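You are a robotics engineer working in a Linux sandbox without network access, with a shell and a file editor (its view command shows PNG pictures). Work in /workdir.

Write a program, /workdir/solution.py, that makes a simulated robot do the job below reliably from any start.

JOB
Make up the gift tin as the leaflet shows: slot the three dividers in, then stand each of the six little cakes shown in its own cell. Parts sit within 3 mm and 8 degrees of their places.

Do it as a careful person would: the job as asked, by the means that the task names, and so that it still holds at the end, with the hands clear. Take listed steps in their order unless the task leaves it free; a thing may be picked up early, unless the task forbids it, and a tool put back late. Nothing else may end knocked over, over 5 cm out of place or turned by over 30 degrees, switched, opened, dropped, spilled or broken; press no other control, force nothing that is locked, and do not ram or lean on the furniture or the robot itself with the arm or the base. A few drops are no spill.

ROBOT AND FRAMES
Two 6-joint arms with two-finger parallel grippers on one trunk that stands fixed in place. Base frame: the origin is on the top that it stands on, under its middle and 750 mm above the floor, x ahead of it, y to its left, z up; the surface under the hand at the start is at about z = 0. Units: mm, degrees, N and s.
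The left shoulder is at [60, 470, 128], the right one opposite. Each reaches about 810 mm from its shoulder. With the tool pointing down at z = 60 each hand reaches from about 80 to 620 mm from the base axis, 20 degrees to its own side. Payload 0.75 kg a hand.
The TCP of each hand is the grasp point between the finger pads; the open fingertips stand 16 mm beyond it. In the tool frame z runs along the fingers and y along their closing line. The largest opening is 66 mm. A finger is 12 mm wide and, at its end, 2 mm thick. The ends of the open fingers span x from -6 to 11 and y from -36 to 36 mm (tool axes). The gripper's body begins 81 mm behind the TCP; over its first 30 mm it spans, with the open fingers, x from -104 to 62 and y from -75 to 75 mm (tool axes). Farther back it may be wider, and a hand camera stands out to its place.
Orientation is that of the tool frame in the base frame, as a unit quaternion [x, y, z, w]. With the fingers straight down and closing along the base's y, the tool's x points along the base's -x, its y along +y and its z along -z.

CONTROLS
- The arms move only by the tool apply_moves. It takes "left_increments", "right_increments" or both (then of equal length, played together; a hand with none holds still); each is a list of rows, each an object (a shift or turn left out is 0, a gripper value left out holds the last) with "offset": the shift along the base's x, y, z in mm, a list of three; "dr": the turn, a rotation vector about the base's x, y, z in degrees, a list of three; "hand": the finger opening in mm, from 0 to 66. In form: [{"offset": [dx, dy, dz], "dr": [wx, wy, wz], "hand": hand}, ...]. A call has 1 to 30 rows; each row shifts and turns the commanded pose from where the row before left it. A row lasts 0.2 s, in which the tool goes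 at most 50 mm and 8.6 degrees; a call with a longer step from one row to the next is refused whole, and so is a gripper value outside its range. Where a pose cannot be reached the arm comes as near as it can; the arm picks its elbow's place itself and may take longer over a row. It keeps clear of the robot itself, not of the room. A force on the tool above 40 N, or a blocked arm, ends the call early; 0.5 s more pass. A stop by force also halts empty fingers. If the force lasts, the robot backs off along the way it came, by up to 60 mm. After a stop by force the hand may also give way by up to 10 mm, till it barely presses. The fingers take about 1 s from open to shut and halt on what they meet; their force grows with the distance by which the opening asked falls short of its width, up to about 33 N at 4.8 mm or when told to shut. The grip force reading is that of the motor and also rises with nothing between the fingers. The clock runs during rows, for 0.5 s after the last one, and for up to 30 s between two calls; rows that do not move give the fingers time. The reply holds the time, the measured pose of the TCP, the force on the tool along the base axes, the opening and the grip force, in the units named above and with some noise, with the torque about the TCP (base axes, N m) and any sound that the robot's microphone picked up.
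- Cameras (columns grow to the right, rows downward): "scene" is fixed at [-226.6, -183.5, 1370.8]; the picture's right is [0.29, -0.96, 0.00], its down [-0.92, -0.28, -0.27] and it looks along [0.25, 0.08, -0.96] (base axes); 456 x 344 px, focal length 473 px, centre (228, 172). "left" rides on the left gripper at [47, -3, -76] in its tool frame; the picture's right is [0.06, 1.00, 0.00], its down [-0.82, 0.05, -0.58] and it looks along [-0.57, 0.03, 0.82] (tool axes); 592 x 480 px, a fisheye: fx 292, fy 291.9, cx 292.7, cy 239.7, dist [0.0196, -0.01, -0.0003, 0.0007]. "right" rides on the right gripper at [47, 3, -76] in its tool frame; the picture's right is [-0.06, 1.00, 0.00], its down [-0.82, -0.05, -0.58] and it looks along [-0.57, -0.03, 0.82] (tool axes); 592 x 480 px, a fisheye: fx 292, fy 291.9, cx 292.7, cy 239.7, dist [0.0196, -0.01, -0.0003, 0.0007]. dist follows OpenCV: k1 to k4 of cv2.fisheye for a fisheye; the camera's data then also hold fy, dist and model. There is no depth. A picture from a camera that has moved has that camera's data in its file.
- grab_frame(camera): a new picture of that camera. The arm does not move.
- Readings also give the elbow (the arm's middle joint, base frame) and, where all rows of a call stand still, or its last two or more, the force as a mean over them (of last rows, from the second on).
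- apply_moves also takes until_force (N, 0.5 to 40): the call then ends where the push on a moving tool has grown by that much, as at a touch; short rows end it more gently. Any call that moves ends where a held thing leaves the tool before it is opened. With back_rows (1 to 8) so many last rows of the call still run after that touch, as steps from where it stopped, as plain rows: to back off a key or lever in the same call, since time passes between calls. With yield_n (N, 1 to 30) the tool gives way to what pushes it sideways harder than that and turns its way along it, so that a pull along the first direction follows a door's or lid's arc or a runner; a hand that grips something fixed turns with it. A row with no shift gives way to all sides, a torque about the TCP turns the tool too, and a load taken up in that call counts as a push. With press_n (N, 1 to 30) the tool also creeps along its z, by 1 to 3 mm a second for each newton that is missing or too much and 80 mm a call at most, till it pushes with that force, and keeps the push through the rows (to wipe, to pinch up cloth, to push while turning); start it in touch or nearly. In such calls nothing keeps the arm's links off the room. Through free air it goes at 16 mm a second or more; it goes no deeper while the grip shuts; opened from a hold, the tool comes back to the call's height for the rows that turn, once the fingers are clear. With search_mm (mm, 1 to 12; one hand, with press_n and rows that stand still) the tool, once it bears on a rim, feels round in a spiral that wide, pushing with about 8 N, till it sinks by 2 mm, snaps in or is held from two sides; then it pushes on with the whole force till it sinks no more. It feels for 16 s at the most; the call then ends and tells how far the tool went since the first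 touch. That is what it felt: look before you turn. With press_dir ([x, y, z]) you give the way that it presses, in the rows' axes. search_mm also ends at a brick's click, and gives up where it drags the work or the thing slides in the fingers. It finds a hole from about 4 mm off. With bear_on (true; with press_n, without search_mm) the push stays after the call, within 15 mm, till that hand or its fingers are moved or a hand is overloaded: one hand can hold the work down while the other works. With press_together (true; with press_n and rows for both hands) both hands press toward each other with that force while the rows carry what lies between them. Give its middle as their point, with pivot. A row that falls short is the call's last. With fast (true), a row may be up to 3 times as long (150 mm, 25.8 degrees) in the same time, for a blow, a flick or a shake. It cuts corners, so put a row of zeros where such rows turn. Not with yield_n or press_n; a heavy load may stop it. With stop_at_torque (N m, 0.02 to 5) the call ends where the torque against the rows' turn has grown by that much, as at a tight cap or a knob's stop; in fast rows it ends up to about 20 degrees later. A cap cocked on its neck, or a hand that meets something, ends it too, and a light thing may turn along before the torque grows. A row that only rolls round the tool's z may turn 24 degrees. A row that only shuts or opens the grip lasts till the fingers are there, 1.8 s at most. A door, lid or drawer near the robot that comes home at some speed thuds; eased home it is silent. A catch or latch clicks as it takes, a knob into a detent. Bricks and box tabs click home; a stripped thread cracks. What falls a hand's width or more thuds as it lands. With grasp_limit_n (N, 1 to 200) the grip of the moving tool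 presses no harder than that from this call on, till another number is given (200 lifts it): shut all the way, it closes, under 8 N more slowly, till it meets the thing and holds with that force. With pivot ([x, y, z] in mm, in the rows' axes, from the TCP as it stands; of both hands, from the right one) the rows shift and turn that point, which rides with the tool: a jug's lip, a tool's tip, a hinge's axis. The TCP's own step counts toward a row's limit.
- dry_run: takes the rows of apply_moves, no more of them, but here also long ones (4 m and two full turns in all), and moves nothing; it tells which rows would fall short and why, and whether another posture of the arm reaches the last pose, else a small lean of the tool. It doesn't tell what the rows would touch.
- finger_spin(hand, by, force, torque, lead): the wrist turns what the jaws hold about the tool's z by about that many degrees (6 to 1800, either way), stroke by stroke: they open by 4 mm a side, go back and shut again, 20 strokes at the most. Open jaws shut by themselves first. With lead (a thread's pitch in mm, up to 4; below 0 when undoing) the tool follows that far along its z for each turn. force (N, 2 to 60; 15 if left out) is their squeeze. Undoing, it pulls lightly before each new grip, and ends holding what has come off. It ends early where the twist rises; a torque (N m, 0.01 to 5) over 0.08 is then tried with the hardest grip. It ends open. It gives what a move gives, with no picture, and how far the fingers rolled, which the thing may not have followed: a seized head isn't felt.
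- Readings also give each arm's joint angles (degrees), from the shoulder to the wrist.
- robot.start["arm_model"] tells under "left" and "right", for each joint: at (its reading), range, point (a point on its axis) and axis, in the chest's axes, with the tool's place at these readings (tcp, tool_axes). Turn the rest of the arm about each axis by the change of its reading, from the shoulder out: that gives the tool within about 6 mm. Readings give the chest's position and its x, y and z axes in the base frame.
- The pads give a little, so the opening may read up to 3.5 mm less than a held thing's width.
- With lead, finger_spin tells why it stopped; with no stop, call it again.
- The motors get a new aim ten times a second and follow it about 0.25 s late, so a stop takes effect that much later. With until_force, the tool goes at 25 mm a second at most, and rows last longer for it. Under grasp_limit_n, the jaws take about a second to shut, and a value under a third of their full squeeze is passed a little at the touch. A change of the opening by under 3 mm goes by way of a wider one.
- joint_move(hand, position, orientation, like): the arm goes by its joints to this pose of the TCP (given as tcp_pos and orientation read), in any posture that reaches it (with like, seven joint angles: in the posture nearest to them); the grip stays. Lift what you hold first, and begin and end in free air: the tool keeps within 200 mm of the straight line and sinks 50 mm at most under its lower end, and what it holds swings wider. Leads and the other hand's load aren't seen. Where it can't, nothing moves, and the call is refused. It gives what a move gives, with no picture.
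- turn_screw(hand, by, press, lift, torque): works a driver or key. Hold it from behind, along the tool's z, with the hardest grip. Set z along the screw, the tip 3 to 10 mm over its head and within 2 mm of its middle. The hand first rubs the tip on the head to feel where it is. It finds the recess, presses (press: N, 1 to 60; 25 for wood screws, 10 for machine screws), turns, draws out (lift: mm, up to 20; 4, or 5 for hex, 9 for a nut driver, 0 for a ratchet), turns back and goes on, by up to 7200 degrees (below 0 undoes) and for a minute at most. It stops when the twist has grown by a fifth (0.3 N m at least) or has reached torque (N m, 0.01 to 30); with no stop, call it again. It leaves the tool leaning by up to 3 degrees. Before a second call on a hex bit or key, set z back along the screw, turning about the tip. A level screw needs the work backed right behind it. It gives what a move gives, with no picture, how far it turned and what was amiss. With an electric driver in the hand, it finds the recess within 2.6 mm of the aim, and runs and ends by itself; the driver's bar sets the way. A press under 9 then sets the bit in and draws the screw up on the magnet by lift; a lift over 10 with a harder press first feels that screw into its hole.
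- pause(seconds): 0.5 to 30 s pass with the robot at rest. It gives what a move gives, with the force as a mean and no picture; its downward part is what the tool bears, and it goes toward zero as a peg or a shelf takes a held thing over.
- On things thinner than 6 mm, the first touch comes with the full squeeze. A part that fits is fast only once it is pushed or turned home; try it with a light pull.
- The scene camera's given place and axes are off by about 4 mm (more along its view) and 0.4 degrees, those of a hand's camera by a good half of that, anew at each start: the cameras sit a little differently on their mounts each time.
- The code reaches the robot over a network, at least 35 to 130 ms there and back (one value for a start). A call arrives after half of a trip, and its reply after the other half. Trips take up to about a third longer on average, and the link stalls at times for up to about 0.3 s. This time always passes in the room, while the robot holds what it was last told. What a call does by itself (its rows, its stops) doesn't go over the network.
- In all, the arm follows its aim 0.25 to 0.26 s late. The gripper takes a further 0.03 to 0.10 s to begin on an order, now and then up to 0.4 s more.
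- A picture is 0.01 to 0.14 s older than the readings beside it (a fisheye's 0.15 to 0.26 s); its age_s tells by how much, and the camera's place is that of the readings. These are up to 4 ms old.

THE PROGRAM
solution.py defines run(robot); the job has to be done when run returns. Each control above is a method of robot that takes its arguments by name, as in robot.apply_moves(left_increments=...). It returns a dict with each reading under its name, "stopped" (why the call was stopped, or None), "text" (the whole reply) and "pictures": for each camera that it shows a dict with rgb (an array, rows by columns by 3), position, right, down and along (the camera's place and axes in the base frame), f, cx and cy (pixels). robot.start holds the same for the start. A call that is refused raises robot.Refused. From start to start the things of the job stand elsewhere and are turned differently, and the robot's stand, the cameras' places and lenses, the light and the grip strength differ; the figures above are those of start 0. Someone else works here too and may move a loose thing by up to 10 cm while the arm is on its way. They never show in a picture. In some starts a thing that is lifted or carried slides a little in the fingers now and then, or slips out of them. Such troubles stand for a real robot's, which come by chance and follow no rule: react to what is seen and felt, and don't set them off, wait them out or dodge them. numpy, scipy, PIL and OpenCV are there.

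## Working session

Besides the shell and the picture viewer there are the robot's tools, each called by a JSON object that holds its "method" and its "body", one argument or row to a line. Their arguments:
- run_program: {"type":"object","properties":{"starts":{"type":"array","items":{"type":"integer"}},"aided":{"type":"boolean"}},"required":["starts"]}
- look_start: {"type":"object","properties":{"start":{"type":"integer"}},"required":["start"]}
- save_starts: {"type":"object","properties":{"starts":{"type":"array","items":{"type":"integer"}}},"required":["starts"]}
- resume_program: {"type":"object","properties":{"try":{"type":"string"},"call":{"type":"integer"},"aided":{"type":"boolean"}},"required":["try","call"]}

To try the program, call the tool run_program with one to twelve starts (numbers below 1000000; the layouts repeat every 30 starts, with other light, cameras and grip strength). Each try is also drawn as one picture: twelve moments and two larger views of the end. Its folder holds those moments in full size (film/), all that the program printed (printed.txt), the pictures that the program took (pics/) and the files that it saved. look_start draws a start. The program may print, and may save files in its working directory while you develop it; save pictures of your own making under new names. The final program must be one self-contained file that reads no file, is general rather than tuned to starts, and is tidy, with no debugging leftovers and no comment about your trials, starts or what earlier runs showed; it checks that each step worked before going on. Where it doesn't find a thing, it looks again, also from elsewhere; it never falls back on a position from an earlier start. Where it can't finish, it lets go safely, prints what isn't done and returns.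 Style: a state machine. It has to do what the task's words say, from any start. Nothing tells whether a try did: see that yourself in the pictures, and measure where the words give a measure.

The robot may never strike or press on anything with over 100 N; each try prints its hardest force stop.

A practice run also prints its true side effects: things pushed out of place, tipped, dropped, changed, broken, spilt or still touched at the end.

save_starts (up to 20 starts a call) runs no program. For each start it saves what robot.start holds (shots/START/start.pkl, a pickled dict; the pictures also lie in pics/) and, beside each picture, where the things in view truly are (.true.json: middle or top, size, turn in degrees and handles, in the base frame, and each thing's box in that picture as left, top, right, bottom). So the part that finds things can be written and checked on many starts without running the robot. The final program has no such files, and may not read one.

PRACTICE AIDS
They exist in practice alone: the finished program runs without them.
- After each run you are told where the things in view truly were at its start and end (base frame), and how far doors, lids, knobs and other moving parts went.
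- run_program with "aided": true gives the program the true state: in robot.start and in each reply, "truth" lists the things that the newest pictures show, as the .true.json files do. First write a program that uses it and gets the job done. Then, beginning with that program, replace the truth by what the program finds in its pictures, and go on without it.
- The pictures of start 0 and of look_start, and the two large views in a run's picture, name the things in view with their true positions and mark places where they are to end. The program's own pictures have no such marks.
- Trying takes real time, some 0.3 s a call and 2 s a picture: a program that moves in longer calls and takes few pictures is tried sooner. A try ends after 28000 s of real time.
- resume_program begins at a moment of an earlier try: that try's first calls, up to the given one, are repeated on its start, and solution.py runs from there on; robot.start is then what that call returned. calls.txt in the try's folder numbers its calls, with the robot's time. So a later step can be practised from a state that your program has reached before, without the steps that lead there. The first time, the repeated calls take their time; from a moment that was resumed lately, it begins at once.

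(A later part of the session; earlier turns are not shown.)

{"method": "run_program", "body": {
  "starts": [2,1,5,6],
  "aided": true
}}

```text
start 2: the program ran to its end; ended at 416 s after 206 calls; force stops 0; side effects: petit pink is still touched; picture: runs/012_start2/film.png
truly, at the start (base frame, mm): long divider middle [290.0, 170.0, 21.0], turned -180.0 degrees; short divider middle [290.0, 220.0, 21.0], turned -180.0 degrees; short divider middle [290.0, 270.0, 21.0], turned -180.0 degrees; pink fondant cake middle [92.0, -85.0, 16.0], turned 102.0 degrees; chocolate truffle middle [304.0, -183.0, 25.0], turned 12.0 degrees; green macaron middle [193.0, -3.0, 23.0], turned 158.0 degrees; lemon fondant cake middle [362.0, -272.0, 24.0], turned 90.0 degrees; raspberry dome middle [274.0, -124.0, 24.0], turned -92.0 degrees; coconut ball middle [395.0, -26.0, 25.0], turned -5.0 degrees; apricot dome middle [362.0, -140.0, 24.0], turned 72.0 degrees; purple macaron middle [218.0, -140.0, 23.0], turned 90.0 degrees; gift tin middle [290.0, 5.0, 22.0], turned -90.0 degrees; blue pastry board middle [290.0, 5.0, 9.0], turned -90.0 degrees; gift tin leaflet middle [570.0, -23.0, 133.0], turned -92.0 degrees
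truly, at the end (base frame, mm): long divider middle [293.0, 3.0, 25.0], turned 90.0 degrees; short divider middle [293.0, -26.0, 25.0], turned 180.0 degrees; short divider middle [294.0, 32.0, 25.0], turned 180.0 degrees; pink fondant cake middle [283.0, 427.0, 172.0], turned 83.0 degrees; chocolate truffle middle [304.0, -183.0, 25.0], turned 12.0 degrees; green macaron middle [193.0, -3.0, 23.0], turned 158.0 degrees; lemon fondant cake middle [362.0, -272.0, 24.0], turned 90.0 degrees; raspberry dome middle [274.0, -124.0, 24.0], turned -92.0 degrees; coconut ball middle [395.0, -26.0, 25.0], turned -5.0 degrees; purple macaron middle [218.0, -140.0, 23.0], turned 90.0 degrees; apricot dome middle [362.0, -140.0, 24.0], turned 72.0 degrees
set_down: the pink fondant is not seen in the fingers
set_down: the pink fondant is not seen in the fingers
set_down: the pink fondant is not seen in the fingers
set_down: the pink fondant is not seen in the fingers
set_down: the pink fondant is not seen in the fingers
Not done: pink fondant, chocolate truffle, green macaron, lemon fondant, raspberry dome, coconut ball

start 1: the program ran to its end; ended at 529 s after 239 calls; force stops 0; side effects: none; picture: runs/012_start1/film.png
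truly, at the start (base frame, mm): long divider middle [190.0, 170.0, 21.0], turned -180.0 degrees; short divider middle [190.0, 220.0, 21.0], turned -180.0 degrees; short divider middle [190.0, 270.0, 21.0], turned -180.0 degrees; pink fondant cake middle [204.0, -203.0, 24.0], turned -56.0 degrees; chocolate truffle middle [63.0, -169.0, 25.0], turned -105.0 degrees; green macaron middle [262.0, -206.0, 23.0], turned 81.0 degrees; lemon fondant cake middle [262.0, -272.0, 24.0], turned 90.0 degrees; raspberry dome middle [84.0, -67.0, 24.0], turned -94.0 degrees; coconut ball middle [190.0, -272.0, 25.0], turned 99.0 degrees; gift tin leaflet middle [453.0, 59.0, 133.0], turned -92.0 degrees; gift tin middle [190.0, 5.0, 22.0], turned -90.0 degrees; apricot dome middle [262.0, -140.0, 24.0], turned 72.0 degrees; blue pastry board middle [190.0, 5.0, 9.0], turned -90.0 degrees; purple macaron middle [118.0, -140.0, 23.0], turned 90.0 degrees
truly, at the end (base frame, mm): long divider middle [191.0, -1.0, 25.0], turned 90.0 degrees; short divider middle [191.0, 28.0, 25.0], turned -180.0 degrees; short divider middle [191.0, -31.0, 25.0], turned -180.0 degrees; pink fondant cake middle [216.0, 57.0, 28.0], turned -90.0 degrees; chocolate truffle middle [63.0, -168.0, 25.0], turned -105.0 degrees; green macaron middle [262.0, -205.0, 23.0], turned 81.0 degrees; lemon fondant cake middle [262.0, -271.0, 24.0], turned 90.0 degrees; raspberry dome middle [84.0, -66.0, 24.0], turned -94.0 degrees; coconut ball middle [190.0, -271.0, 25.0], turned 99.0 degrees; apricot dome middle [262.0, -139.0, 24.0], turned 72.0 degrees; purple macaron middle [118.0, -139.0, 23.0], turned 90.0 degrees; gift tin leaflet middle [453.0, 59.0, 133.0], turned -92.0 degrees
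truly, parts that move: light switch rocker turns from -7 (shut) to 7 (open) degrees: 7 at the start, 7 to 7 on the way, 7 at the end
pick: the fingers missed the short divider
set_down: the right arm stopped: stopped in row 3 (right hand): the held thing left the tool; the commanded pose is now the measured one
pick: the pink fondant is no longer where it was
pick: the pink fondant is no longer where it was
pick: the pink fondant is no longer where it was
Not done: pink fondant, chocolate truffle, green macaron, lemon fondant, raspberry dome, coconut ball

start 5: the program ran to its end; ended at 446 s after 210 calls; force stops 0; side effects: petit pink is still touched; picture: runs/012_start5/film.png
truly, at the start (base frame, mm): long divider middle [190.0, 170.0, 21.0], turned -180.0 degrees; short divider middle [190.0, 220.0, 21.0], turned -180.0 degrees; short divider middle [190.0, 270.0, 21.0], turned -180.0 degrees; pink fondant cake middle [293.0, -46.0, 24.0], turned 119.0 degrees; chocolate truffle middle [295.0, 29.0, 25.0], turned 20.0 degrees; green macaron middle [262.0, -206.0, 23.0], turned 81.0 degrees; lemon fondant cake middle [204.0, -200.0, 24.0], turned -158.0 degrees; raspberry dome middle [69.0, -104.0, 24.0], turned 87.0 degrees; coconut ball middle [190.0, -272.0, 25.0], turned 99.0 degrees; apricot dome middle [262.0, -140.0, 24.0], turned 72.0 degrees; gift tin leaflet middle [457.0, 64.0, 133.0], turned -87.0 degrees; gift tin middle [190.0, 5.0, 22.0], turned -90.0 degrees; blue pastry board middle [190.0, 5.0, 9.0], turned -90.0 degrees; purple macaron middle [118.0, -140.0, 23.0], turned 90.0 degrees
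truly, at the end (base frame, mm): long divider middle [190.0, 5.0, 25.0], turned 90.0 degrees; short divider middle [190.0, 34.0, 25.0], turned 180.0 degrees; short divider middle [190.0, -25.0, 25.0], turned 180.0 degrees; pink fondant cake middle [292.0, -435.0, 174.0], turned 89.0 degrees; chocolate truffle middle [295.0, 30.0, 25.0], turned 20.0 degrees; green macaron middle [262.0, -205.0, 23.0], turned 81.0 degrees; lemon fondant cake middle [204.0, -199.0, 24.0], turned -158.0 degrees; raspberry dome middle [69.0, -103.0, 24.0], turned 87.0 degrees; coconut ball middle [190.0, -271.0, 25.0], turned 99.0 degrees; apricot dome middle [262.0, -139.0, 24.0], turned 72.0 degrees; purple macaron middle [118.0, -139.0, 23.0], turned 90.0 degrees; gift tin leaflet middle [457.0, 64.0, 133.0], turned -87.0 degrees
truly, parts that move: light switch rocker turns from -7 (shut) to 7 (open) degrees: 7 at the start, 7 to 7 on the way, 7 at the end
set_down: the pink fondant is not seen in the fingers
set_down: the pink fondant is not seen in the fingers
set_down: out of the right arm's reach
set_down: the pink fondant is not seen in the fingers
set_down: the pink fondant is not seen in the fingers
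Not done: pink fondant, chocolate truffle, green macaron, lemon fondant, raspberry dome, coconut ball

start 6: the program ran to its end; ended at 393 s after 187 calls; force stops 0; side effects: petit pink is still touched; picture: runs/012_start6/film.png
truly, at the start (base frame, mm): long divider middle [290.0, 170.0, 21.0], turned -180.0 degrees; short divider middle [290.0, 220.0, 21.0], turned -180.0 degrees; short divider middle [290.0, 270.0, 21.0], turned -180.0 degrees; pink fondant cake middle [283.0, -197.0, 24.0], turned 111.0 degrees; chocolate truffle middle [196.0, -20.0, 25.0], turned 95.0 degrees; green macaron middle [399.0, -76.0, 23.0], turned 172.0 degrees; lemon fondant cake middle [389.0, -11.0, 24.0], turned 143.0 degrees; raspberry dome middle [107.0, -136.0, 16.0], turned -75.0 degrees; coconut ball middle [181.0, -79.0, 25.0], turned -82.0 degrees; gift tin middle [290.0, 5.0, 22.0], turned -90.0 degrees; apricot dome middle [362.0, -140.0, 24.0], turned 72.0 degrees; blue pastry board middle [290.0, 5.0, 9.0], turned -90.0 degrees; gift tin leaflet middle [545.0, 69.0, 133.0], turned -88.0 degrees; purple macaron middle [218.0, -140.0, 23.0], turned 90.0 degrees
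truly, at the end (base frame, mm): long divider middle [291.0, 4.0, 25.0], turned 90.0 degrees; short divider middle [292.0, -26.0, 25.0], turned 180.0 degrees; short divider middle [292.0, 33.0, 25.0], turned 180.0 degrees; pink fondant cake middle [281.0, -444.0, 170.0], turned 79.0 degrees; chocolate truffle middle [196.0, -20.0, 25.0], turned 95.0 degrees; green macaron middle [399.0, -76.0, 23.0], turned 172.0 degrees; lemon fondant cake middle [389.0, -11.0, 24.0], turned 143.0 degrees; raspberry dome middle [107.0, -136.0, 16.0], turned -75.0 degrees; coconut ball middle [181.0, -79.0, 25.0], turned -82.0 degrees; purple macaron middle [218.0, -140.0, 23.0], turned 90.0 degrees; apricot dome middle [362.0, -140.0, 24.0], turned 72.0 degrees
set_down: the pink fondant is not seen in the fingers
set_down: the pink fondant is not seen in the fingers
set_down: the pink fondant is not seen in the fingers
set_down: the pink fondant is not seen in the fingers
set_down: the pink fondant is not seen in the fingers
Not done: pink fondant, chocolate truffle, green macaron, lemon fondant, raspberry dome, coconut ball
```

```bash
cd /workdir && ls && wc -l src/* && cat src/10_geometry.py src/20_vision.py
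```

```text
dev
pics
runs
shots
solution.py
src
start0
tab.py
tab.txt
  167 src/10_geometry.py
  292 src/20_vision.py
  308 src/30_arm.py
   85 src/40_things.py
  237 src/45_parts.py
  163 src/50_scene.py
  162 src/60_moves.py
  335 src/70_job.py
   58 src/dev_head.py
    2 src/dev_main.py
   34 src/exp1.py
   12 src/exp2.py
 1855 total
"""Make up the gift tin: slot the three dividers in, then stand the six cakes in their cells.

The arms' readings are off by millimetres and degrees, so all fine work is done by sight.
Each picture of a hand's camera is matched to the edges of the board and the tin; that tells
where the hand truly is and teaches the arm its own errors. The job itself is a state machine.
Units are mm and degrees throughout.
"""
import functools
import itertools
import math
from collections import Counter, namedtuple
from enum import Enum, auto

import cv2
import numpy as np
from scipy import linalg, ndimage
from scipy.spatial.transform import Rotation

# ---------------------------------------------------------------- geometry

X, Y, Z = np.eye(3)


def first(pair):
    return pair[0]


def cheapest(options, further):
    """Of (cost, option) pairs, the one that costs least with further(option) added, or (inf, None)."""
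    best = math.inf, None
    for cost, option in sorted(options, key=first):
        if cost >= best[0]:
            break
        best = min(best, (cost + further(option), option), key=first)
    return best


def turn(vector):
    """Rotation matrix of a rotation vector."""
    return cv2.Rodrigues(np.radians(np.asarray(vector, float)))[0]


def turn_vector(matrix):
    return Rotation.from_matrix(matrix).as_rotvec(degrees=True)


def unit(vectors):
    return vectors / (np.linalg.norm(vectors, axis=-1, keepdims=True) + 1e-12)


def angle_between(a, b):
    return np.degrees(np.arccos(np.clip(unit(a) @ unit(b), -1, 1)))


def heading(vector):
    return np.degrees(np.arctan2(vector[1], vector[0]))


def wrap(angle, period=360):
    return (angle + period / 2) % period - period / 2


def ramp(values, zero_at, one_at):
    return np.clip((values - zero_at) / (one_at - zero_at), 0, 1)


class Pose:
    """A frame: its origin p and its axes, the columns of R."""

    def __init__(self, p=(0, 0, 0), R=np.eye(3)):
        self.p = np.array(p, float)
        self.R = R

    def __matmul__(self, other):
        return Pose(self.p + self.R @ other.p, self.R @ other.R)

    def inverse(self):
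        return Pose(-self.p @ self.R, self.R.T)

    def to_world(self, points):
        return np.asarray(points, float) @ self.R.T + self.p

    def to_local(self, points):
        return (np.asarray(points, float) - self.p) @ self.R

    def shifted(self, shift):
        return Pose(self.p + shift, self.R)

    def nudged(self, step):
        """Shifted by step[:3] and turned about its origin by step[3:6]."""
        return Pose(self.p + step[:3], turn(step[3:6]) @ self.R)

    def moved(self, step):
        """The same, along and about its own axes."""
        return self @ Pose().nudged(step)

    def spun(self, angle):
        return self @ Pose(R=turn(Z * angle))

    def slid(self, step):
        """Moved in the level plane by (x, y, yaw)."""
        return Pose(self.p + (step[0], step[1], 0), turn(Z * step[2]) @ self.R)

    def step_from(self, other):
        return np.r_[self.p - other.p, turn_vector(self.R @ other.R.T)]

    @property
    def tilt(self):
        return angle_between(self.R[:, 2], Z)


def facing(place, direction):
    """The frame at place whose z has this direction and whose y is level."""
    return Pose(place, turn(Z * heading(direction)) @ turn(Y * angle_between(direction, Z)))


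def pointing_down(place, yaw=0.0, lean=0.0):
    """Tool pose with the fingers down; a positive lean makes its camera look more steeply."""
    return Pose(place, turn(Z * yaw) @ turn(Y * (180 + lean)))


class Solid(namedtuple("Solid", "pose half round", defaults=(False,))):
    """A box, or a cylinder about its z."""

    def distance(self, points):
        local = np.abs(self.pose.to_local(points))
        if self.round:
            local[..., 0], local[..., 1] = np.hypot(local[..., 0], local[..., 1]), 0
        beyond = local - self.half
        return np.linalg.norm(np.maximum(beyond, 0), axis=-1) + np.minimum(beyond.max(-1), 0)

    def hides(self, eye, points):
        start = self.pose.to_local(eye)
        way = self.pose.to_local(points) - start + 1e-9
        if self.round:  # as a box that faces the eye
            start, way = (vectors @ turn(Z * heading(start)) for vectors in (start, way))
        low, high = (-np.array(self.half) - start) / way, (self.half - start) / way
        enter, leave = np.minimum(low, high).max(-1), np.maximum(low, high).min(-1)
        return (enter < leave) & (enter > 0) & (enter < 1)

    def skin(self, spacing):
        """Points all over the box's faces."""
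        grid = lattice(*(np.linspace(-half, half, int(2 * half / spacing) + 2) for half in self.half)).reshape(-1, 3)
        return self.pose.to_world(grid[np.isclose(np.abs(grid), self.half).any(1)])

    def carried_by(self, pose):
        return self._replace(pose=pose @ self.pose)


def lattice(*axes):
    return np.stack(np.meshgrid(*axes, indexing="ij"), -1)


def hidden(solids, eye, points):
    return sum((solid.hides(eye, points) for solid in solids), np.zeros(points.shape[:-1])) > 0


def clearance(solids, points, enough=60.0):
    """Least distance between the solids and the points, counted up to enough."""
    middle = points.mean(0)
    radius = np.linalg.norm(points - middle, axis=1).max()
    for solid in solids:
        if math.dist(middle, solid.pose.p) - math.hypot(*solid.half) - radius < enough:
            enough = min(enough, solid.distance(points).min())
    return enough


# ---------------------------------------------------------------- pictures

BOARD_RGB = np.array([120.0, 155.0, 175.0])  # pictures are balanced so that the board has this colour


def chroma(rgb):
    """Log red/green, log blue/green and brightness."""
    rgb = rgb + 4
    return np.log(rgb[..., 0] / rgb[..., 1]), np.log(rgb[..., 2] / rgb[..., 1]), rgb.max(-1)


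def is_board(rgb):
    r, b, v = chroma(rgb)
    return ramp(r, -0.08, -0.15) * ramp(r, -0.45, -0.38) * ramp(b, 0.02, 0.06) * ramp(v, 45, 65)


def is_wood(rgb):
    r, b, v = chroma(rgb)
    return ramp(r, 0.04, 0.1) * ramp(b, -0.15, -0.25) * ramp(b, -0.75, -0.6) * ramp(v, 50, 80)


def is_tin(rgb):
    r, b, v = chroma(rgb)
    return ramp(r, 0, -0.08) * ramp(b, 0.08, 0.03) * ramp(b, -0.5, -0.4) * ramp(v, 135, 115)


def is_lining(rgb):
    r, b, v = chroma(rgb)
    return (ramp(r, -0.2, -0.13) * ramp(r, 0.12, 0.06) * ramp(b, -0.3, -0.22) * ramp(b, 0.04, -0.02)
            * ramp(v, 55, 80))


def is_gold(rgb):
    r, b, v = chroma(rgb)
    return (ramp(r, -0.2, -0.12) * ramp(r, 0.2, 0.14) * ramp(b, -0.17, -0.25) * ramp(b, -0.75, -0.65)
            * ramp(v, 25, 40))


def is_card(rgb):
    """The dividers' gold, where it cannot be taken for wood."""
    r, b, _ = chroma(rgb)
    return is_gold(rgb) * ramp(b + 2 * r, -0.17, -0.23)


def is_paper(rgb):
    r, b, v = chroma(rgb)
    return (ramp(r, -0.16, -0.11) * ramp(r, 0.06, 0.02) * ramp(b, -0.2, -0.13) * ramp(b, 0.09, 0.05)
            * ramp(v, 80, 110))


def is_cup(rgb):
    r, b, v = chroma(rgb)
    return np.maximum(ramp(v, 60, 45), ramp(v, 130, 100) * ramp(r + b, -0.12, -0.07) * ramp(r, -0.02, 0.04))


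def brighter(inside, outside):
    return ramp(outside.sum(-1) / (inside.sum(-1) + 10), 1.15, 1.4)


def board_top_edge(inside, outside):
    return is_board(inside) * is_wood(outside)


def board_foot_edge(inside, outside):
    r, b, _ = chroma(inside)
    return ramp(r, 0.05, -0.05) * ramp(b, -0.25, -0.1) * is_wood(outside)


def tin_outer_edge(inside, outside):
    return is_tin(inside) * is_board(outside) * brighter(inside, outside)


def tin_inner_edge(inside, outside):
    return is_tin(inside) * is_lining(outside) * brighter(inside, outside)


def gold_edge(inside, outside):
    (r, b, _), (outer_r, outer_b, _) = chroma(inside), chroma(outside)
    golden = ramp(r, -0.24, -0.17) * ramp(r, 0.2, 0.14) * ramp(b + 2 * r, -0.1, -0.18) * ramp(b, -0.04, -0.12)
    return np.maximum(golden * ramp(r - b - outer_r + outer_b, 0.1, 0.18), is_card(inside) * is_wood(outside) * (1 - is_card(outside)))


def paper_edge(inside, outside):
    return is_paper(inside) * is_wood(outside)


def stand_edge(inside, outside):
    (r, b, _), (outer_r, outer_b, _) = chroma(inside), chroma(outside)
    return ramp(r, -0.16, -0.11) * ramp(r - b, 0.12, 0.06) * ramp(outer_r - outer_b, 0.08, 0.14)


def finger_edge(inside, outside):
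    return ramp(inside.max(-1), 130, 100) * brighter(inside, outside)


def disc(size):
    return cv2.getStructuringElement(cv2.MORPH_ELLIPSE, (size, size))


def balance(colours, gain):
    """Gains that give the board its known colour. A camera keeps its tint, but not its exposure."""
    if gain is None:
        r, b, v = chroma(colours)
        blueness = np.where((v > 95) & (r < -0.03) & (b > -0.06) & (r + b < 0.04), b - r, -1)
        board = blueness >= np.sort(blueness)[-300] - 0.05
        return BOARD_RGB / np.median(colours[board], 0)
    board = is_board(colours * gain) > 0.5
    return gain * BOARD_RGB[1] / np.percentile(colours[board, 1] * gain[1], 60) if board.sum() > 1000 else gain


def camera_pose(picture):
    axes = np.array([picture["right"], picture["down"], picture["along"]], float).T
    return Pose(picture["position"], Rotation.from_matrix(axes).as_matrix())


class View:
    """A colour-balanced picture with its camera."""

    def __init__(self, picture, gain=None):
        self.focal = np.array([picture["f"], picture.get("fy", picture["f"])])
        self.centre = np.array([picture["cx"], picture["cy"]])
        self.fisheye = picture.get("dist")
        self.camera = camera_pose(picture)
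        rgb = np.asarray(picture["rgb"], np.float32)
        self.gain = balance(cv2.blur(rgb, (5, 5))[::2, ::2].reshape(-1, 3), gain)
        self.rgb = rgb * self.gain.astype(np.float32)
        self.smooth = cv2.GaussianBlur(self.rgb, (0, 0), 0.8)
        self.usable = np.zeros(rgb.shape[:2], np.uint8)
        self.usable[3:-3, 3:-3] = 1
        self.screens = []  # the other arm, where it was when the picture was taken

    def distort(self, angle):
        return 1 + np.polyval(np.r_[self.fisheye[::-1], 0], angle ** 2)

    def pixels(self, points):
        """Where points given in the camera's own frame appear."""
        if self.fisheye is None:
            return points[..., :2] / np.maximum(points[..., 2:], 1) * self.focal + self.centre
        radius = np.linalg.norm(points[..., :2], axis=-1, keepdims=True) + 1e-9
        angle = np.arctan2(radius, points[..., 2:])
        return points[..., :2] * (angle * self.distort(angle) / radius) * self.focal + self.centre

    def project(self, points):
        return self.pixels(self.camera.to_local(points))

    def rays(self, pixels):
        flat = (np.asarray(pixels, float) - self.centre) / self.focal
        depth = np.ones_like(flat[..., :1])
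        if self.fisheye is not None:
            angle = seen = np.linalg.norm(flat, axis=-1, keepdims=True)
            for _ in range(4):
                angle = seen / self.distort(angle)
            flat, depth = unit(flat) * np.sin(angle), np.cos(angle)
        return unit(np.concatenate([flat, depth], -1)) @ self.camera.R.T

    def at_height(self, pixels, height):
        rays = self.rays(pixels)
        return self.camera.p + rays * (height - self.camera.p[2]) / np.minimum(rays[..., 2:], -1e-3)

    def sample(self, pixels, image=None):
        image = self.rgb if image is None else image
        grid = np.clip(pixels, -50, 5000).astype(np.float32).reshape(len(pixels), -1, 2)
        return cv2.remap(image, grid, None, cv2.INTER_LINEAR).reshape(pixels.shape[:-1] + image.shape[2:])

    def shows(self, pixels):
        return self.sample(pixels, self.usable) > 0

    def sees(self, points, screens):
        return self.shows(self.project(points)) & ~hidden(self.screens + screens, self.camera.p, points)

    def sighting(self, outline, place, screens=()):
        """Of a thing whose pose in the world is place(x)."""
        return Sighting(self, outline, lambda x: self.camera.inverse() @ place(x), screens)

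    def find_pattern(self, patches, middle, reach, yaws, step=4.0):
        """The level pose near middle at which patches (evidence, centre, half) hold most evidence."""
        extent = reach + max(np.abs(centre).max() + max(half) for _, centre, half in patches)
        ticks = np.arange(-extent, extent + step, step)
        flat = lattice(ticks, ticks, [0])[:, :, 0]
        allowed = np.linalg.norm(flat, axis=-1) < reach
        found = []
        for yaw in yaws:
            frame = Pose(middle, turn(Z * yaw))
            pixels = self.project(frame.to_world(flat))
            score = 0
            for evidence, centre, half in patches:
                mean = ndimage.uniform_filter(self.sample(pixels, evidence * self.usable), np.array(half) // step * 2 + 1)
                score = score + np.roll(mean, np.round(np.divide(centre, -step)).astype(int), (0, 1))[allowed]
            found.append((score.max(), Pose(frame.to_world(flat[allowed][score.argmax()]) * (1, 1, 0), frame.R)))
        return max(found, key=first)

    def find_edges(self, pixels, normals, reach, test, gap):
        """Offset along each normal to the likeliest edge that passes test, and the trust in it."""
        steps = np.arange(-reach - gap - 2, reach + gap + 3)
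        along = normals[:, None, None, ::-1] * (-1, 1) * np.array([-1.5, 0, 1.5])[:, None]
        lines = pixels[:, None] + normals[:, None] * steps[:, None]
        profile = ndimage.gaussian_filter1d(self.sample(lines[:, :, None] + along).mean(2), 0.7, axis=1)
        at = np.arange(gap + 2, len(steps) - gap - 2)
        inside, outside = profile[:, at - gap], profile[:, at + gap]
        change, gradient = unit(outside - inside), np.gradient(profile, axis=1)
        before, slope, after = ((gradient[:, at + k] * change).sum(2) for k in (-1, 0, 1))
        trust = test(inside, outside) * (slope >= before) * (slope > after) * ramp(slope, 2, 7)
        trust = trust * self.shows(lines[:, at])
        score = trust * np.sqrt(np.abs(slope)) * np.exp(-(steps[at] / reach) ** 2)
        best = np.arange(len(pixels)), score.argmax(1)
        fraction = 0.5 * (before - after)[best] / np.minimum((before - 2 * slope + after)[best], -1e-6)
        return steps[at][best[1]] + np.clip(fraction, -0.5, 0.5), trust[best]


class Edge(namedtuple("Edge", "points along outward test gap", defaults=(3,))):
    """Points on a thing's outline, with the colour test for its two sides."""

    def where(self, keep):
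        return self._replace(points=self.points[keep], along=self.along[keep], outward=self.outward[keep])


def straight_edges(lines, test, spacing, **options):
    """An Edge through all the given (start, end, outward) lines."""
    parts = []
    for start, end, outward in lines:
        way = np.subtract(end, start)
        count = max(2, int(np.linalg.norm(way) / spacing))
        parts.append([np.linspace(start, end, count), np.tile(unit(way), (count, 1)), np.tile(outward, (count, 1))])
    return Edge(*(np.vstack(column) for column in zip(*parts)), test, **options)


# outline(eye) lists a thing's edges as seen from eye, place(x) is its pose in the camera's frame
# for parameters x, and screens are the solids that may hide it.
Sighting = namedtuple("Sighting", "view outline place screens", defaults=((),))


class Match(namedtuple("Match", "x information pull stiffness found sought")):
    """Fitted parameters, what the pictures told of them, and the edge points found and sought in each."""

    def about(self, block):
        """Information and pull on some of the parameters, allowing for the doubt in the others."""
        rest = np.setdiff1d(np.arange(len(self.x)), block)
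        share = np.linalg.solve((self.information + self.stiffness)[rest][:, rest], self.information[rest][:, block]).T
        return (self.information[block] - share @ self.information[rest])[:, block], self.pull[block] - share @ self.pull[rest]

    @property
    def share(self):
        return self.found.sum() / max(self.sought.sum(), 10)


def match_edges(sightings, prior, reaches):
    """Fit parameters, believed to be zero with covariance prior, to edges sought ever more narrowly."""
    x = np.zeros(len(prior))
    stiffness = np.linalg.inv(prior)

    def misses(guess):
        return [((sighting.view.pixels(sighting.place(guess).to_world(seen[:, :3])) - seen[:, 3:5]) * seen[:, 5:7]).sum(1)
                for sighting, seen in zip(sightings, measured)]

    for reach in reaches:
        measured = [measure_edges(sighting, x, reach) for sighting in sightings]
        noise = max(0.5, reach / 6)
        trust = np.concatenate([seen[:, 7] for seen in measured])
        for _ in range(3):
            miss = np.concatenate(misses(x))
            slopes = np.array([np.concatenate(misses(x + 1e-3 * step)) - miss for step in np.eye(len(x))]) / 1e-3
            weighted = slopes * trust / (6 * (noise ** 2 + miss ** 2))
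            information = weighted @ slopes.T
            pull = information @ x - weighted @ miss
            x = np.linalg.solve(information + stiffness, pull)
    found = [((seen[:, 7] > 0.3) & (np.abs(miss) < 1.3)).sum() for seen, miss in zip(measured, misses(x))]
    return Match(x, information, pull, stiffness, np.array(found), np.array([len(seen) for seen in measured]))


def measure_edges(sighting, x, reach):
    """One row for each edge point in view: the point, where it was found, the normal there and the trust."""
    view, pose = sighting.view, sighting.place(x)
    rows = [np.zeros((0, 8))]
    for edge in sighting.outline(pose.inverse().p):
        if len(edge.points):
            points = pose.to_world(edge.points)
            edge = edge.where(view.shows(view.pixels(points))
                              & ~hidden([*view.screens, *sighting.screens], view.camera.p, view.camera.to_world(points)))
        if len(edge.points):
            pixels, ahead, out = (view.pixels(pose.to_world(edge.points + 0.1 * step))
                                  for step in (0, edge.along, edge.outward))
            normals = unit(ahead - pixels)[:, ::-1] * (-1, 1)
            normals *= np.sign(((out - pixels) * normals).sum(1, keepdims=True))
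            offset, trust = view.find_edges(pixels, normals, reach, edge.test, edge.gap)
            rows.append(np.c_[edge.points, pixels + normals * offset[:, None], normals, trust])
    return np.vstack(rows)


def spread(*sigmas):
    return np.diag(np.square(np.array(sigmas, float)))
```

```bash
cd /workdir && cat src/30_arm.py src/40_things.py
```

```text
# ---------------------------------------------------------------- the arms

OPEN = 66.0
TIP = np.array([3.1, 0.0, 16.0])  # middle between the fingertips, tool frame

# Corners of one finger in the tool frame; y counts from the face of its tip.
FINGER_BLADE = np.array([(8, 0, 16), (8, 2, 16), (-1.8, 0, 16), (-1.8, 2, 16),
                         (20, 6, -42), (20, 27, -42), (-23, 6, -42), (-23, 27, -42)])
FINGER_ROOT = np.array([(x, y, z) for x, z in ((28, -40), (34, -52), (-23, -42), (-31, -68), (10, -80))
                        for y in (6, 29)])
FINGER_LINES = [((8.7, 3.5, 12.4), (14.82, 16.82, -18.2), (1, 0.5, 1)),
                ((6, -0.1, 16), (0, -0.1, 16), (0, -1, 0)),
                ((-3.46, 0.33, 11.4), (-17.73, 4.32, -27.7), (0, -1, 0))]

# Finger rail, small camera, large camera and wrist.
HAND = [Solid(Pose(centre), half) for centre, half in (((0, 0, -96), (34, 75, 15)), ((47, 0, -86), (15, 16, 14)),
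                                                       ((-75, 0, -121), (36, 25, 26)), ((0, 0, -170), (36, 36, 60)))]
FOREARM = Solid(Pose((0, 0, 150)), (32, 32, 175))
HAND_SKIN, FOREARM_SKIN = np.vstack([solid.skin(18) for solid in HAND]), FOREARM.skin(35)


class Trouble(Exception):
    """A step did not work."""


class TinMoved(Trouble):
    pass


def on_finger(points, opening, side):
    return (np.asarray(points, float) + Y * opening / 2) * (1, side, 1)


def finger_skin(opening):
    blade = np.linspace(FINGER_BLADE[:4], FINGER_BLADE[4:], 15)
    outside = (blade[:, 1] + blade[:, 3]) / 2
    finger = np.vstack([blade.reshape(-1, 3), outside, FINGER_ROOT])
    return np.vstack([on_finger(finger, opening, side) for side in (-1, 1)])


class Linkage:
    """Kinematics of one arm: waist, shoulder, elbow, forearm roll, wrist bend, wrist roll."""

    def __init__(self, model, chest):
        points = np.array(model["point"], float)
        self.sense = np.sign(model["axis"][0][2])
        self.shoulder = points[1] + chest
        upper_arm = points[3] - points[1]
        self.upper = np.linalg.norm(upper_arm)
        self.fore = np.linalg.norm(points[5] - points[3])
        self.hand = np.linalg.norm(model["tcp"] - points[5])
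        outward = turn(Z * self.sense * model["at"][0])[:, 0]
        self.kink = np.degrees(np.arctan2(upper_arm @ outward, upper_arm[2])) - model["at"][1]
        self.limits = np.delete(np.array(model["range"], float), 2, 0) + (6, -6)
        self.limits[2, 0] = self.kink + 17  # short of a stretched elbow
        self.limits[4, 0] = 14  # short of a straight wrist

    def chain(self, q):
        """Points on the six joints, their axes, and the tool's pose."""
        waist = turn(Z * self.sense * q[0])
        elbow = self.shoulder + waist @ turn(Y * (q[1] + self.kink))[:, 2] * self.upper
        forearm = waist @ turn(Y * (q[1] + q[2])) @ turn(Z * self.sense * q[3])
        wrist = elbow + forearm[:, 2] * self.fore
        tool = forearm @ turn(Y * q[4]) @ turn(Z * self.sense * q[5])
        points = np.array([self.shoulder, self.shoulder, elbow, wrist, wrist, wrist])
        axes = np.array([self.sense * Z, waist[:, 1], waist[:, 1], self.sense * forearm[:, 2], forearm[:, 1],
                         self.sense * tool[:, 2]])
        return points, axes, Pose(wrist + tool[:, 2] * self.hand, tool)

    def tool(self, q):
        return self.chain(q)[2]

    def jacobian(self, q):
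        points, axes, tool = self.chain(q)
        return np.c_[np.radians(np.cross(axes, tool.p - points)), axes].T

    def droop(self, q):
        """How far the hand's weight pulls each joint off its command."""
        points, axes, tool = self.chain(q)
        levers = (axes * np.cross(tool.to_world((-10, 0, -125)) - points, Z)).sum(1)
        return levers * (0, 0.0024, 0.0012, 0.01, 0.011, 0)

    def joints(self, pose):
        wrist = pose.p - self.hand * pose.R[:, 2] - self.shoulder
        span = np.linalg.norm(wrist)

        def corner(near, far):
            return np.degrees(np.arccos(np.clip((near ** 2 + span ** 2 - far ** 2) / (2 * near * span), -1, 1)))

        shoulder = angle_between(wrist, Z) - corner(self.upper, self.fore) - self.kink
        forearm = angle_between(wrist, Z) + corner(self.fore, self.upper)
        rest = (turn(Z * heading(wrist)) @ turn(Y * forearm)).T @ pose.R
        return np.array([self.sense * heading(wrist), shoulder, forearm - shoulder, self.sense * heading(rest[:, 2]),
                         angle_between(rest[:, 2], Z), self.sense * heading((-rest[2, 0], rest[2, 1]))])

    def margin(self, q):
        """Degrees left to the nearest joint limit."""
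        return min((q - self.limits[:, 0]).min(), (self.limits[:, 1] - q).min())


class Calibration:
    """Gaussian process over the joint angles for the true tool pose less the one that is read."""

    JOINT_OFFSET = np.array([1.5, 1.2, 1.5, 3.5, 3.5, 5.0]) ** 2
    JOINT_WAVE = 0.35 ** 2
    CONSTANT = np.array([7, 7, 1, 0.15, 0.15, 0.6]) ** 2
    REGIONAL = np.array([1.2, 1.2, 1.0, 0.2, 0.2, 0.2]) ** 2
    LOCAL = np.array([0.35, 0.35, 0.3, 0.08, 0.08, 0.08]) ** 2

    def __init__(self, linkage):
        self.linkage = linkage
        self.joints, self.jacobians = np.zeros((0, 6)), np.zeros((0, 6, 6))
        self.information, self.pulls = [], []
        self.weights, self.precision = np.zeros(0), np.zeros((0, 0))

    def kernel(self, q, jacobian, others, jacobians):
        apart = (others - q) ** 2
        by_joint = self.JOINT_OFFSET + self.JOINT_WAVE * np.exp(-apart / (2 * 45 ** 2))
        distance = apart @ np.array([1, 1, 0.4, 0.2, 0.2, 0.05])[:, None]
        direct = (self.CONSTANT + self.REGIONAL * np.exp(-distance / (2 * 20 ** 2))
                  + self.LOCAL * np.exp(-np.sqrt(distance) / 2))
        blocks = (jacobian * by_joint[:, None]) @ jacobians.transpose(0, 2, 1) + direct[:, None] * np.eye(6)
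        return blocks.transpose(1, 0, 2).reshape(6, -1)

    def error(self, q):
        return self.kernel(q, self.linkage.jacobian(q), self.joints, self.jacobians) @ self.weights

    def doubt(self, q):
        jacobian = self.linkage.jacobian(q)
        shared = self.kernel(q, jacobian, self.joints, self.jacobians)
        return (self.kernel(q, jacobian, q[None], jacobian[None]) - shared @ self.precision @ shared.T
                + np.diag(self.LOCAL))

    def learn(self, q, information, pull):
        self.joints = np.r_[self.joints, [q]]
        self.jacobians = np.r_[self.jacobians, [self.linkage.jacobian(q)]]
        self.information.append(information)
        self.pulls.append(pull)
        gram = np.vstack([self.kernel(*seen, self.joints, self.jacobians) for seen in zip(self.joints, self.jacobians)])
        gram += np.diag(np.tile(self.LOCAL / 6, len(self.joints)))
        information = linalg.block_diag(*self.information)
        solved = np.linalg.solve(np.eye(len(gram)) + information @ gram, np.c_[np.concatenate(self.pulls), information])
        self.weights, self.precision = solved[:, 0], solved[:, 1:]


class Lag:
    """Kalman filter for how far each joint rests behind its command: an offset, plus or minus friction."""

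    FRICTION = np.array([0.33, 0.63, 0.46, 0.11, 0.09, 0.28])

    def __init__(self):
        self.state = np.r_[np.zeros(6), self.FRICTION]
        self.covariance = spread(*np.ones(6), *self.FRICTION / 8)

    def expected(self, direction):
        return self.state[:6] + self.state[6:] * direction

    def learn(self, travel, lag, jacobian):
        drift = 0.015 + 0.015 * np.abs(travel).max()
        self.covariance += spread(*np.full(6, drift), *self.FRICTION * drift / 40)
        moved, strain = np.abs(travel) > 0.13, lag - self.state[:6]
        stuck = ~moved & (np.abs(strain) > self.state[6:] - 0.05)
        direction, telling = np.sign(np.where(moved, travel, strain)), moved | stuck
        rows = np.c_[np.eye(6), np.diag(direction)][telling]
        inverse = np.linalg.inv(jacobian)[telling]
        noise = 0.24 ** 2 * inverse @ inverse.T + 0.06 ** 2 * np.eye(len(rows))
        gain = self.covariance @ rows.T @ np.linalg.inv(rows @ self.covariance @ rows.T + noise)
        self.state += gain @ ((lag + 0.05 * stuck * direction)[telling] - rows @ self.state)
        self.state[6:] = np.clip(self.state[6:], 0.6 * self.FRICTION, 1.5 * self.FRICTION)
        self.covariance -= gain @ rows @ self.covariance


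class Arm:
    """One arm with its gripper and camera. Poses are true ones, not readings."""

    def __init__(self, robot, side, readings):
        self.robot, self.side, self.readings = robot, side, readings
        self.linkage = Linkage(robot.start["arm_model"][side], np.array(robot.start["chest position"]))
        self.calibration = Calibration(self.linkage)
        self.home = pointing_down(self.linkage.shoulder * (1, 0.93, 0) + (230, 0, 180))
        self.mount = self.reading.inverse() @ camera_pose(robot.start["pictures"][side])
        self.gain = None
        self.last_view = None
        self.held = self.grip = None  # the part in the fingers, and the tool's pose in that part's frame
        self.restart()

    def restart(self):
        self.lag = Lag()
        self.command = self.linkage.tool(self.joints + self.linkage.droop(self.joints))

    @property
    def joints(self):
        """The joint readings, sharpened by the less coarsely rounded reading of the tool."""
        q = np.delete(self.readings[self.side + "_joint angles"], 2)
        tool = Pose(self.readings[self.side + "_tcp_pos"],
                    Rotation.from_quat(self.readings[self.side + "_orientation"]).as_matrix())
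        jacobian = self.linkage.jacobian(q)
        miss = tool.step_from(self.linkage.tool(q))
        return q + np.linalg.solve(jacobian.T @ jacobian + 2 * np.eye(6), jacobian.T @ miss)

    @property
    def reading(self):
        return self.linkage.tool(self.joints)

    @property
    def opening(self):
        return max(self.readings[self.side + "_gripper_width"], 0)

    @property
    def pose(self):
        return self.pose_at(self.joints)

    def pose_at(self, q):
        return self.linkage.tool(q).nudged(self.calibration.error(q))

    def solve(self, pose):
        """Joint readings at which the tool truly has this pose."""
        q = self.linkage.joints(pose)
        for _ in range(2):
            q = self.linkage.joints(pose.nudged(-self.calibration.error(q)))
        return q

    def forearm(self, q):
        elbow, wrist = self.linkage.chain(q)[0][2:4]
        return facing(elbow, wrist - elbow)

    def solids(self):
        fingers = [Solid(Pose((0, 0, z)), (x, self.opening / 2 + y, half))
                   for z, half, x, y in ((6, 10, 11, 10), (-17, 13, 18, 22), (-56, 26, 34, 30))]
        tool = self.pose
        return [solid.carried_by(tool) for solid in fingers + HAND] + [FOREARM.carried_by(self.forearm(self.joints))]

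    def send(self, rows, **options):
        reply = self.robot.apply_moves(**{self.side + "_increments": rows}, **options)
        self.readings.update(reply)
        if reply["stopped"]:
            self.restart()
            raise Trouble(f"the {self.side} arm stopped: {reply['stopped']}")

    def follow(self, path, touching=False):
        """Go through joint postures, one a row, commanding each joint ahead by its lag."""
        path = np.array([self.joints, *path])
        rows, direction = [], np.zeros(6)
        for k, q in enumerate(path[1:], 1):
            travel = path[min(k + 2, len(path) - 1)] - path[max(k - 3, 0)]
            direction = np.where(np.abs(travel) > 0.04, np.sign(travel), direction)
            target = self.linkage.tool(q + self.linkage.droop(q) + self.lag.expected(direction))
            step = target.step_from(self.command)
            parts = int(max(np.linalg.norm(step[:3]) / 48, np.linalg.norm(step[3:]) / 8.4)) + 1
            rows += [{"offset": (step[:3] / parts).tolist(), "dr": (step[3:] / parts).tolist()}] * parts
            self.command = target
        rows.append({"offset": [0, 0, 0]})
        for start in range(0, len(rows), 30):
            self.send(rows[start:start + 30])
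        if not touching:
            q = self.joints
            travel = np.ptp(path, axis=0) * direction if len(path) > 5 else q - path[0]
            self.lag.learn(travel, self.linkage.joints(self.command) - self.linkage.droop(q) - q, self.linkage.jacobian(q))

    def line(self, goal, pace=10.0, touching=False):
        """Straight move at so many mm a row."""
        start = self.pose
        step = goal.step_from(start)
        count = int(max(np.linalg.norm(step[:3]), 3 * np.linalg.norm(step[3:])) / pace) + 1
        path = [self.solve(start.nudged(step * (k + 1) / count)) for k in range(count)]
        if min(map(self.linkage.margin, path)) < min(-5, self.linkage.margin(self.joints) - 1):
            raise Trouble(f"out of the {self.side} arm's reach")
        self.follow(path, touching)

    def settle(self, goal, tolerance=0.8, pace=10.0):
        """Go to a pose, and again as long as the sticking joints leave the tool beside it."""
        for _ in range(8):
            self.line(goal, pace)
            if np.linalg.norm(goal.step_from(self.pose) * (1, 1, 0.5, 0.5, 0.5, 1)) < tolerance:
                return
            tolerance *= 1.1

    def set_fingers(self, opening, force=200):
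        self.send([{"hand": float(min(opening, OPEN))}, {"offset": [0, 0, 0]}], grasp_limit_n=force)

    def photograph(self):
        view = View(self.robot.grab_frame(camera=self.side)["pictures"][self.side], self.gain)
        view.camera = self.pose @ self.mount
        self.last_view = view
        return view

    def mask_gripper(self, view):
        rows, columns = np.indices(view.usable.shape)
        view.usable[np.hypot(columns - view.centre[0], rows - view.centre[1]) > 1.02 * view.focal[0]] = 0
        view.usable[-40:] = 0
        for part, side in itertools.product((FINGER_BLADE, FINGER_ROOT), (-1, 1)):
            corners = view.pixels(self.mount.to_local(on_finger(part, self.opening, side)))
            outline = cv2.convexHull(corners.round().astype(np.int32))
            cv2.fillConvexPoly(view.usable, outline, 0)
            cv2.polylines(view.usable, [outline], True, 0, 7)

    def find_mount(self, view):
        """Learn from the fingers' outline how the camera sits on the gripper."""
        lines = [(on_finger(start, self.opening, side), on_finger(end, self.opening, side), on_finger(out, 0, side))
                 for start, end, out in FINGER_LINES for side in (-1, 1)]
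        edges = [straight_edges(lines, finger_edge, 1.5)]
        match = match_edges([Sighting(view, lambda eye: edges, lambda x: self.mount.nudged(x).inverse())],
                            spread(2, 2, 3, 0.15, 0.15, 0.15), (20, 10, 5, 3))
        if match.share > 0.6:
            self.mount = self.mount.nudged(match.x)
        return match.share > 0.6


# ---------------------------------------------------------------- the things

BOARD_HALF, BOARD_TOP = (130.0, 320.0), 8.0
TIN_RIM_HALF, TIN_FOOT_HALF, TIN_INNER_HALF = (62.1, 91.6), (60.8, 90.3), (58.9, 88.4)
TIN_FLOOR, TIN_RIM = 13.0, 36.0  # heights over the table
CELL = 59.0


def rectangle(half, height, test, spacing, facing=1, **options):
    a, b = half
    lines = [((side * a, 4 - b, height), (side * a, b - 4, height), facing * side * X) for side in (-1, 1)]
    lines += [((4 - a, side * b, height), (a - 4, side * b, height), facing * side * Y) for side in (-1, 1)]
    return straight_edges(lines, test, spacing, **options)


def faces(edge, eye):
    """How squarely the eye sees the wall at each point of a level edge; below 0 it is behind it."""
    sight = eye - edge.points
    return (sight * edge.outward).sum(1) / np.maximum(sight[:, 2], 1)


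BOARD_EDGES = (rectangle(np.subtract(BOARD_HALF, 0.5), BOARD_TOP, board_top_edge, 8),
               rectangle(np.add(BOARD_HALF, 0.4), 0, board_foot_edge, 8))
TIN_EDGES = (rectangle(TIN_RIM_HALF, TIN_RIM - 0.15, tin_outer_edge, 3, gap=2),
             rectangle(TIN_FOOT_HALF, BOARD_TOP, tin_outer_edge, 3),
             rectangle(TIN_INNER_HALF, TIN_RIM, tin_inner_edge, 3, -1, gap=2),
             rectangle(TIN_INNER_HALF, TIN_FLOOR, tin_inner_edge, 3, -1))


def board_outline(eye):
    top, foot = BOARD_EDGES
    return [top.where(faces(top, eye) < 0), foot.where(faces(foot, eye) > 0)]


def tin_outline(eye):
    def off_guides(edge):
        x, y = np.abs(edge.points[:, :2].T)
        return (x > 8) & (np.abs(y - CELL / 2) > 8)

    rim, foot, lip, floor = TIN_EDGES
    return [rim.where(faces(rim, eye) < 0), foot.where(faces(foot, eye) > 0.12),
            lip.where((faces(lip, eye) < -0.03) & off_guides(lip)),
            floor.where((faces(floor, eye) > 0.1) & off_guides(floor))]


def ring(radius, height, count=24):
    angles = np.linspace(0, 2 * np.pi, count, endpoint=False)
    return np.c_[radius * np.cos(angles), radius * np.sin(angles), np.full(count, height)]


def stand_outline(eye):
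    """The two upright sides of the round foot of the camera's stand."""
    aside = np.degrees(np.arccos(min(STAND_RADIUS / math.hypot(*eye[:2]), 1)))
    sides = [turn(Z * (heading(eye) + angle))[:, 0] for angle in (-aside, aside)]
    return [straight_edges([(side * STAND_RADIUS + Z * 8, side * STAND_RADIUS + Z * 36, side) for side in sides], stand_edge, 2)]


STAND_RADIUS = 50.0
STAND = [Solid(Pose(), (radius, radius, height), True) for radius, height in ((STAND_RADIUS, 40), (32, 103))]
STAND.append(Solid(Pose(), (36, 36, 58)))
STAND.append(Solid(Pose((-105, 0, 390), turn(Y * -20)), (22, 22, 320), True))
ARM_BASE = [Solid(Pose(), (radius, radius, height), True) for radius, height in ((110, 20), (65, 160))]
# The table, a shelf above it, and walls that may stand right beside the arms' bases.
ROOM = ([Solid(Pose(Z * z), (1500, 1500, 100)) for z in (-100, 660)]
        + [Solid(Pose(Y * y), (1500, 100, 1500)) for y in (-690, 690)])
BOARD = Solid(Pose(), (*BOARD_HALF, BOARD_TOP))
TIN_BASE = Solid(Pose(), (*TIN_FOOT_HALF, TIN_FLOOR - 1))
TIN_WALLS = ([Solid(Pose(X * x), (1.8, TIN_RIM_HALF[1], TIN_RIM)) for x in (-60.7, 60.7)]
             + [Solid(Pose(Y * y), (TIN_RIM_HALF[0], 1.8, TIN_RIM)) for y in (-90.2, 90.2)]
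             + [Solid(Pose((x, y, 0)), (3, 5, TIN_RIM)) for x in (-56, 56) for y in (-CELL / 2, CELL / 2)]
             + [Solid(Pose(Y * y), (5, 3, TIN_RIM)) for y in (-85.5, 85.5)])

# Places in the tin, in the leaflet's order: the long divider, the short ones, the far row, the near row.
LONG_SLOT = Pose(Z * 25, turn(Z * 90))
SHORT_SLOTS = [Pose((0, y, 25)) for y in (-CELL / 2, CELL / 2)]
CELLS = [Pose((x, y, 28)) for x in (CELL / 2, -CELL / 2) for y in (CELL, 0, -CELL)]

SHEET = Pose(Z * 6.3, turn(Y * -60))  # the leaflet's face, from the middle of its foot: x up the sheet, y to the left
SHEET_HALF = 210.0
SHEET_EDGES = straight_edges([(Y * -SHEET_HALF, Y * SHEET_HALF, -X)]
                             + [(side * SHEET_HALF, side * SHEET_HALF + X * 120, side) for side in (-Y, Y)], paper_edge, 4)
PANEL, PANEL_SCALE = SHEET @ Pose((64.2, -126, 0)), 0.75  # its picture of the tin from above
LEAFLET = [Solid(SHEET @ Pose((145, 0, -50.5)), (155, 225, 50)), Solid(Pose(X * 290), (100, 1500, 1000))]
```

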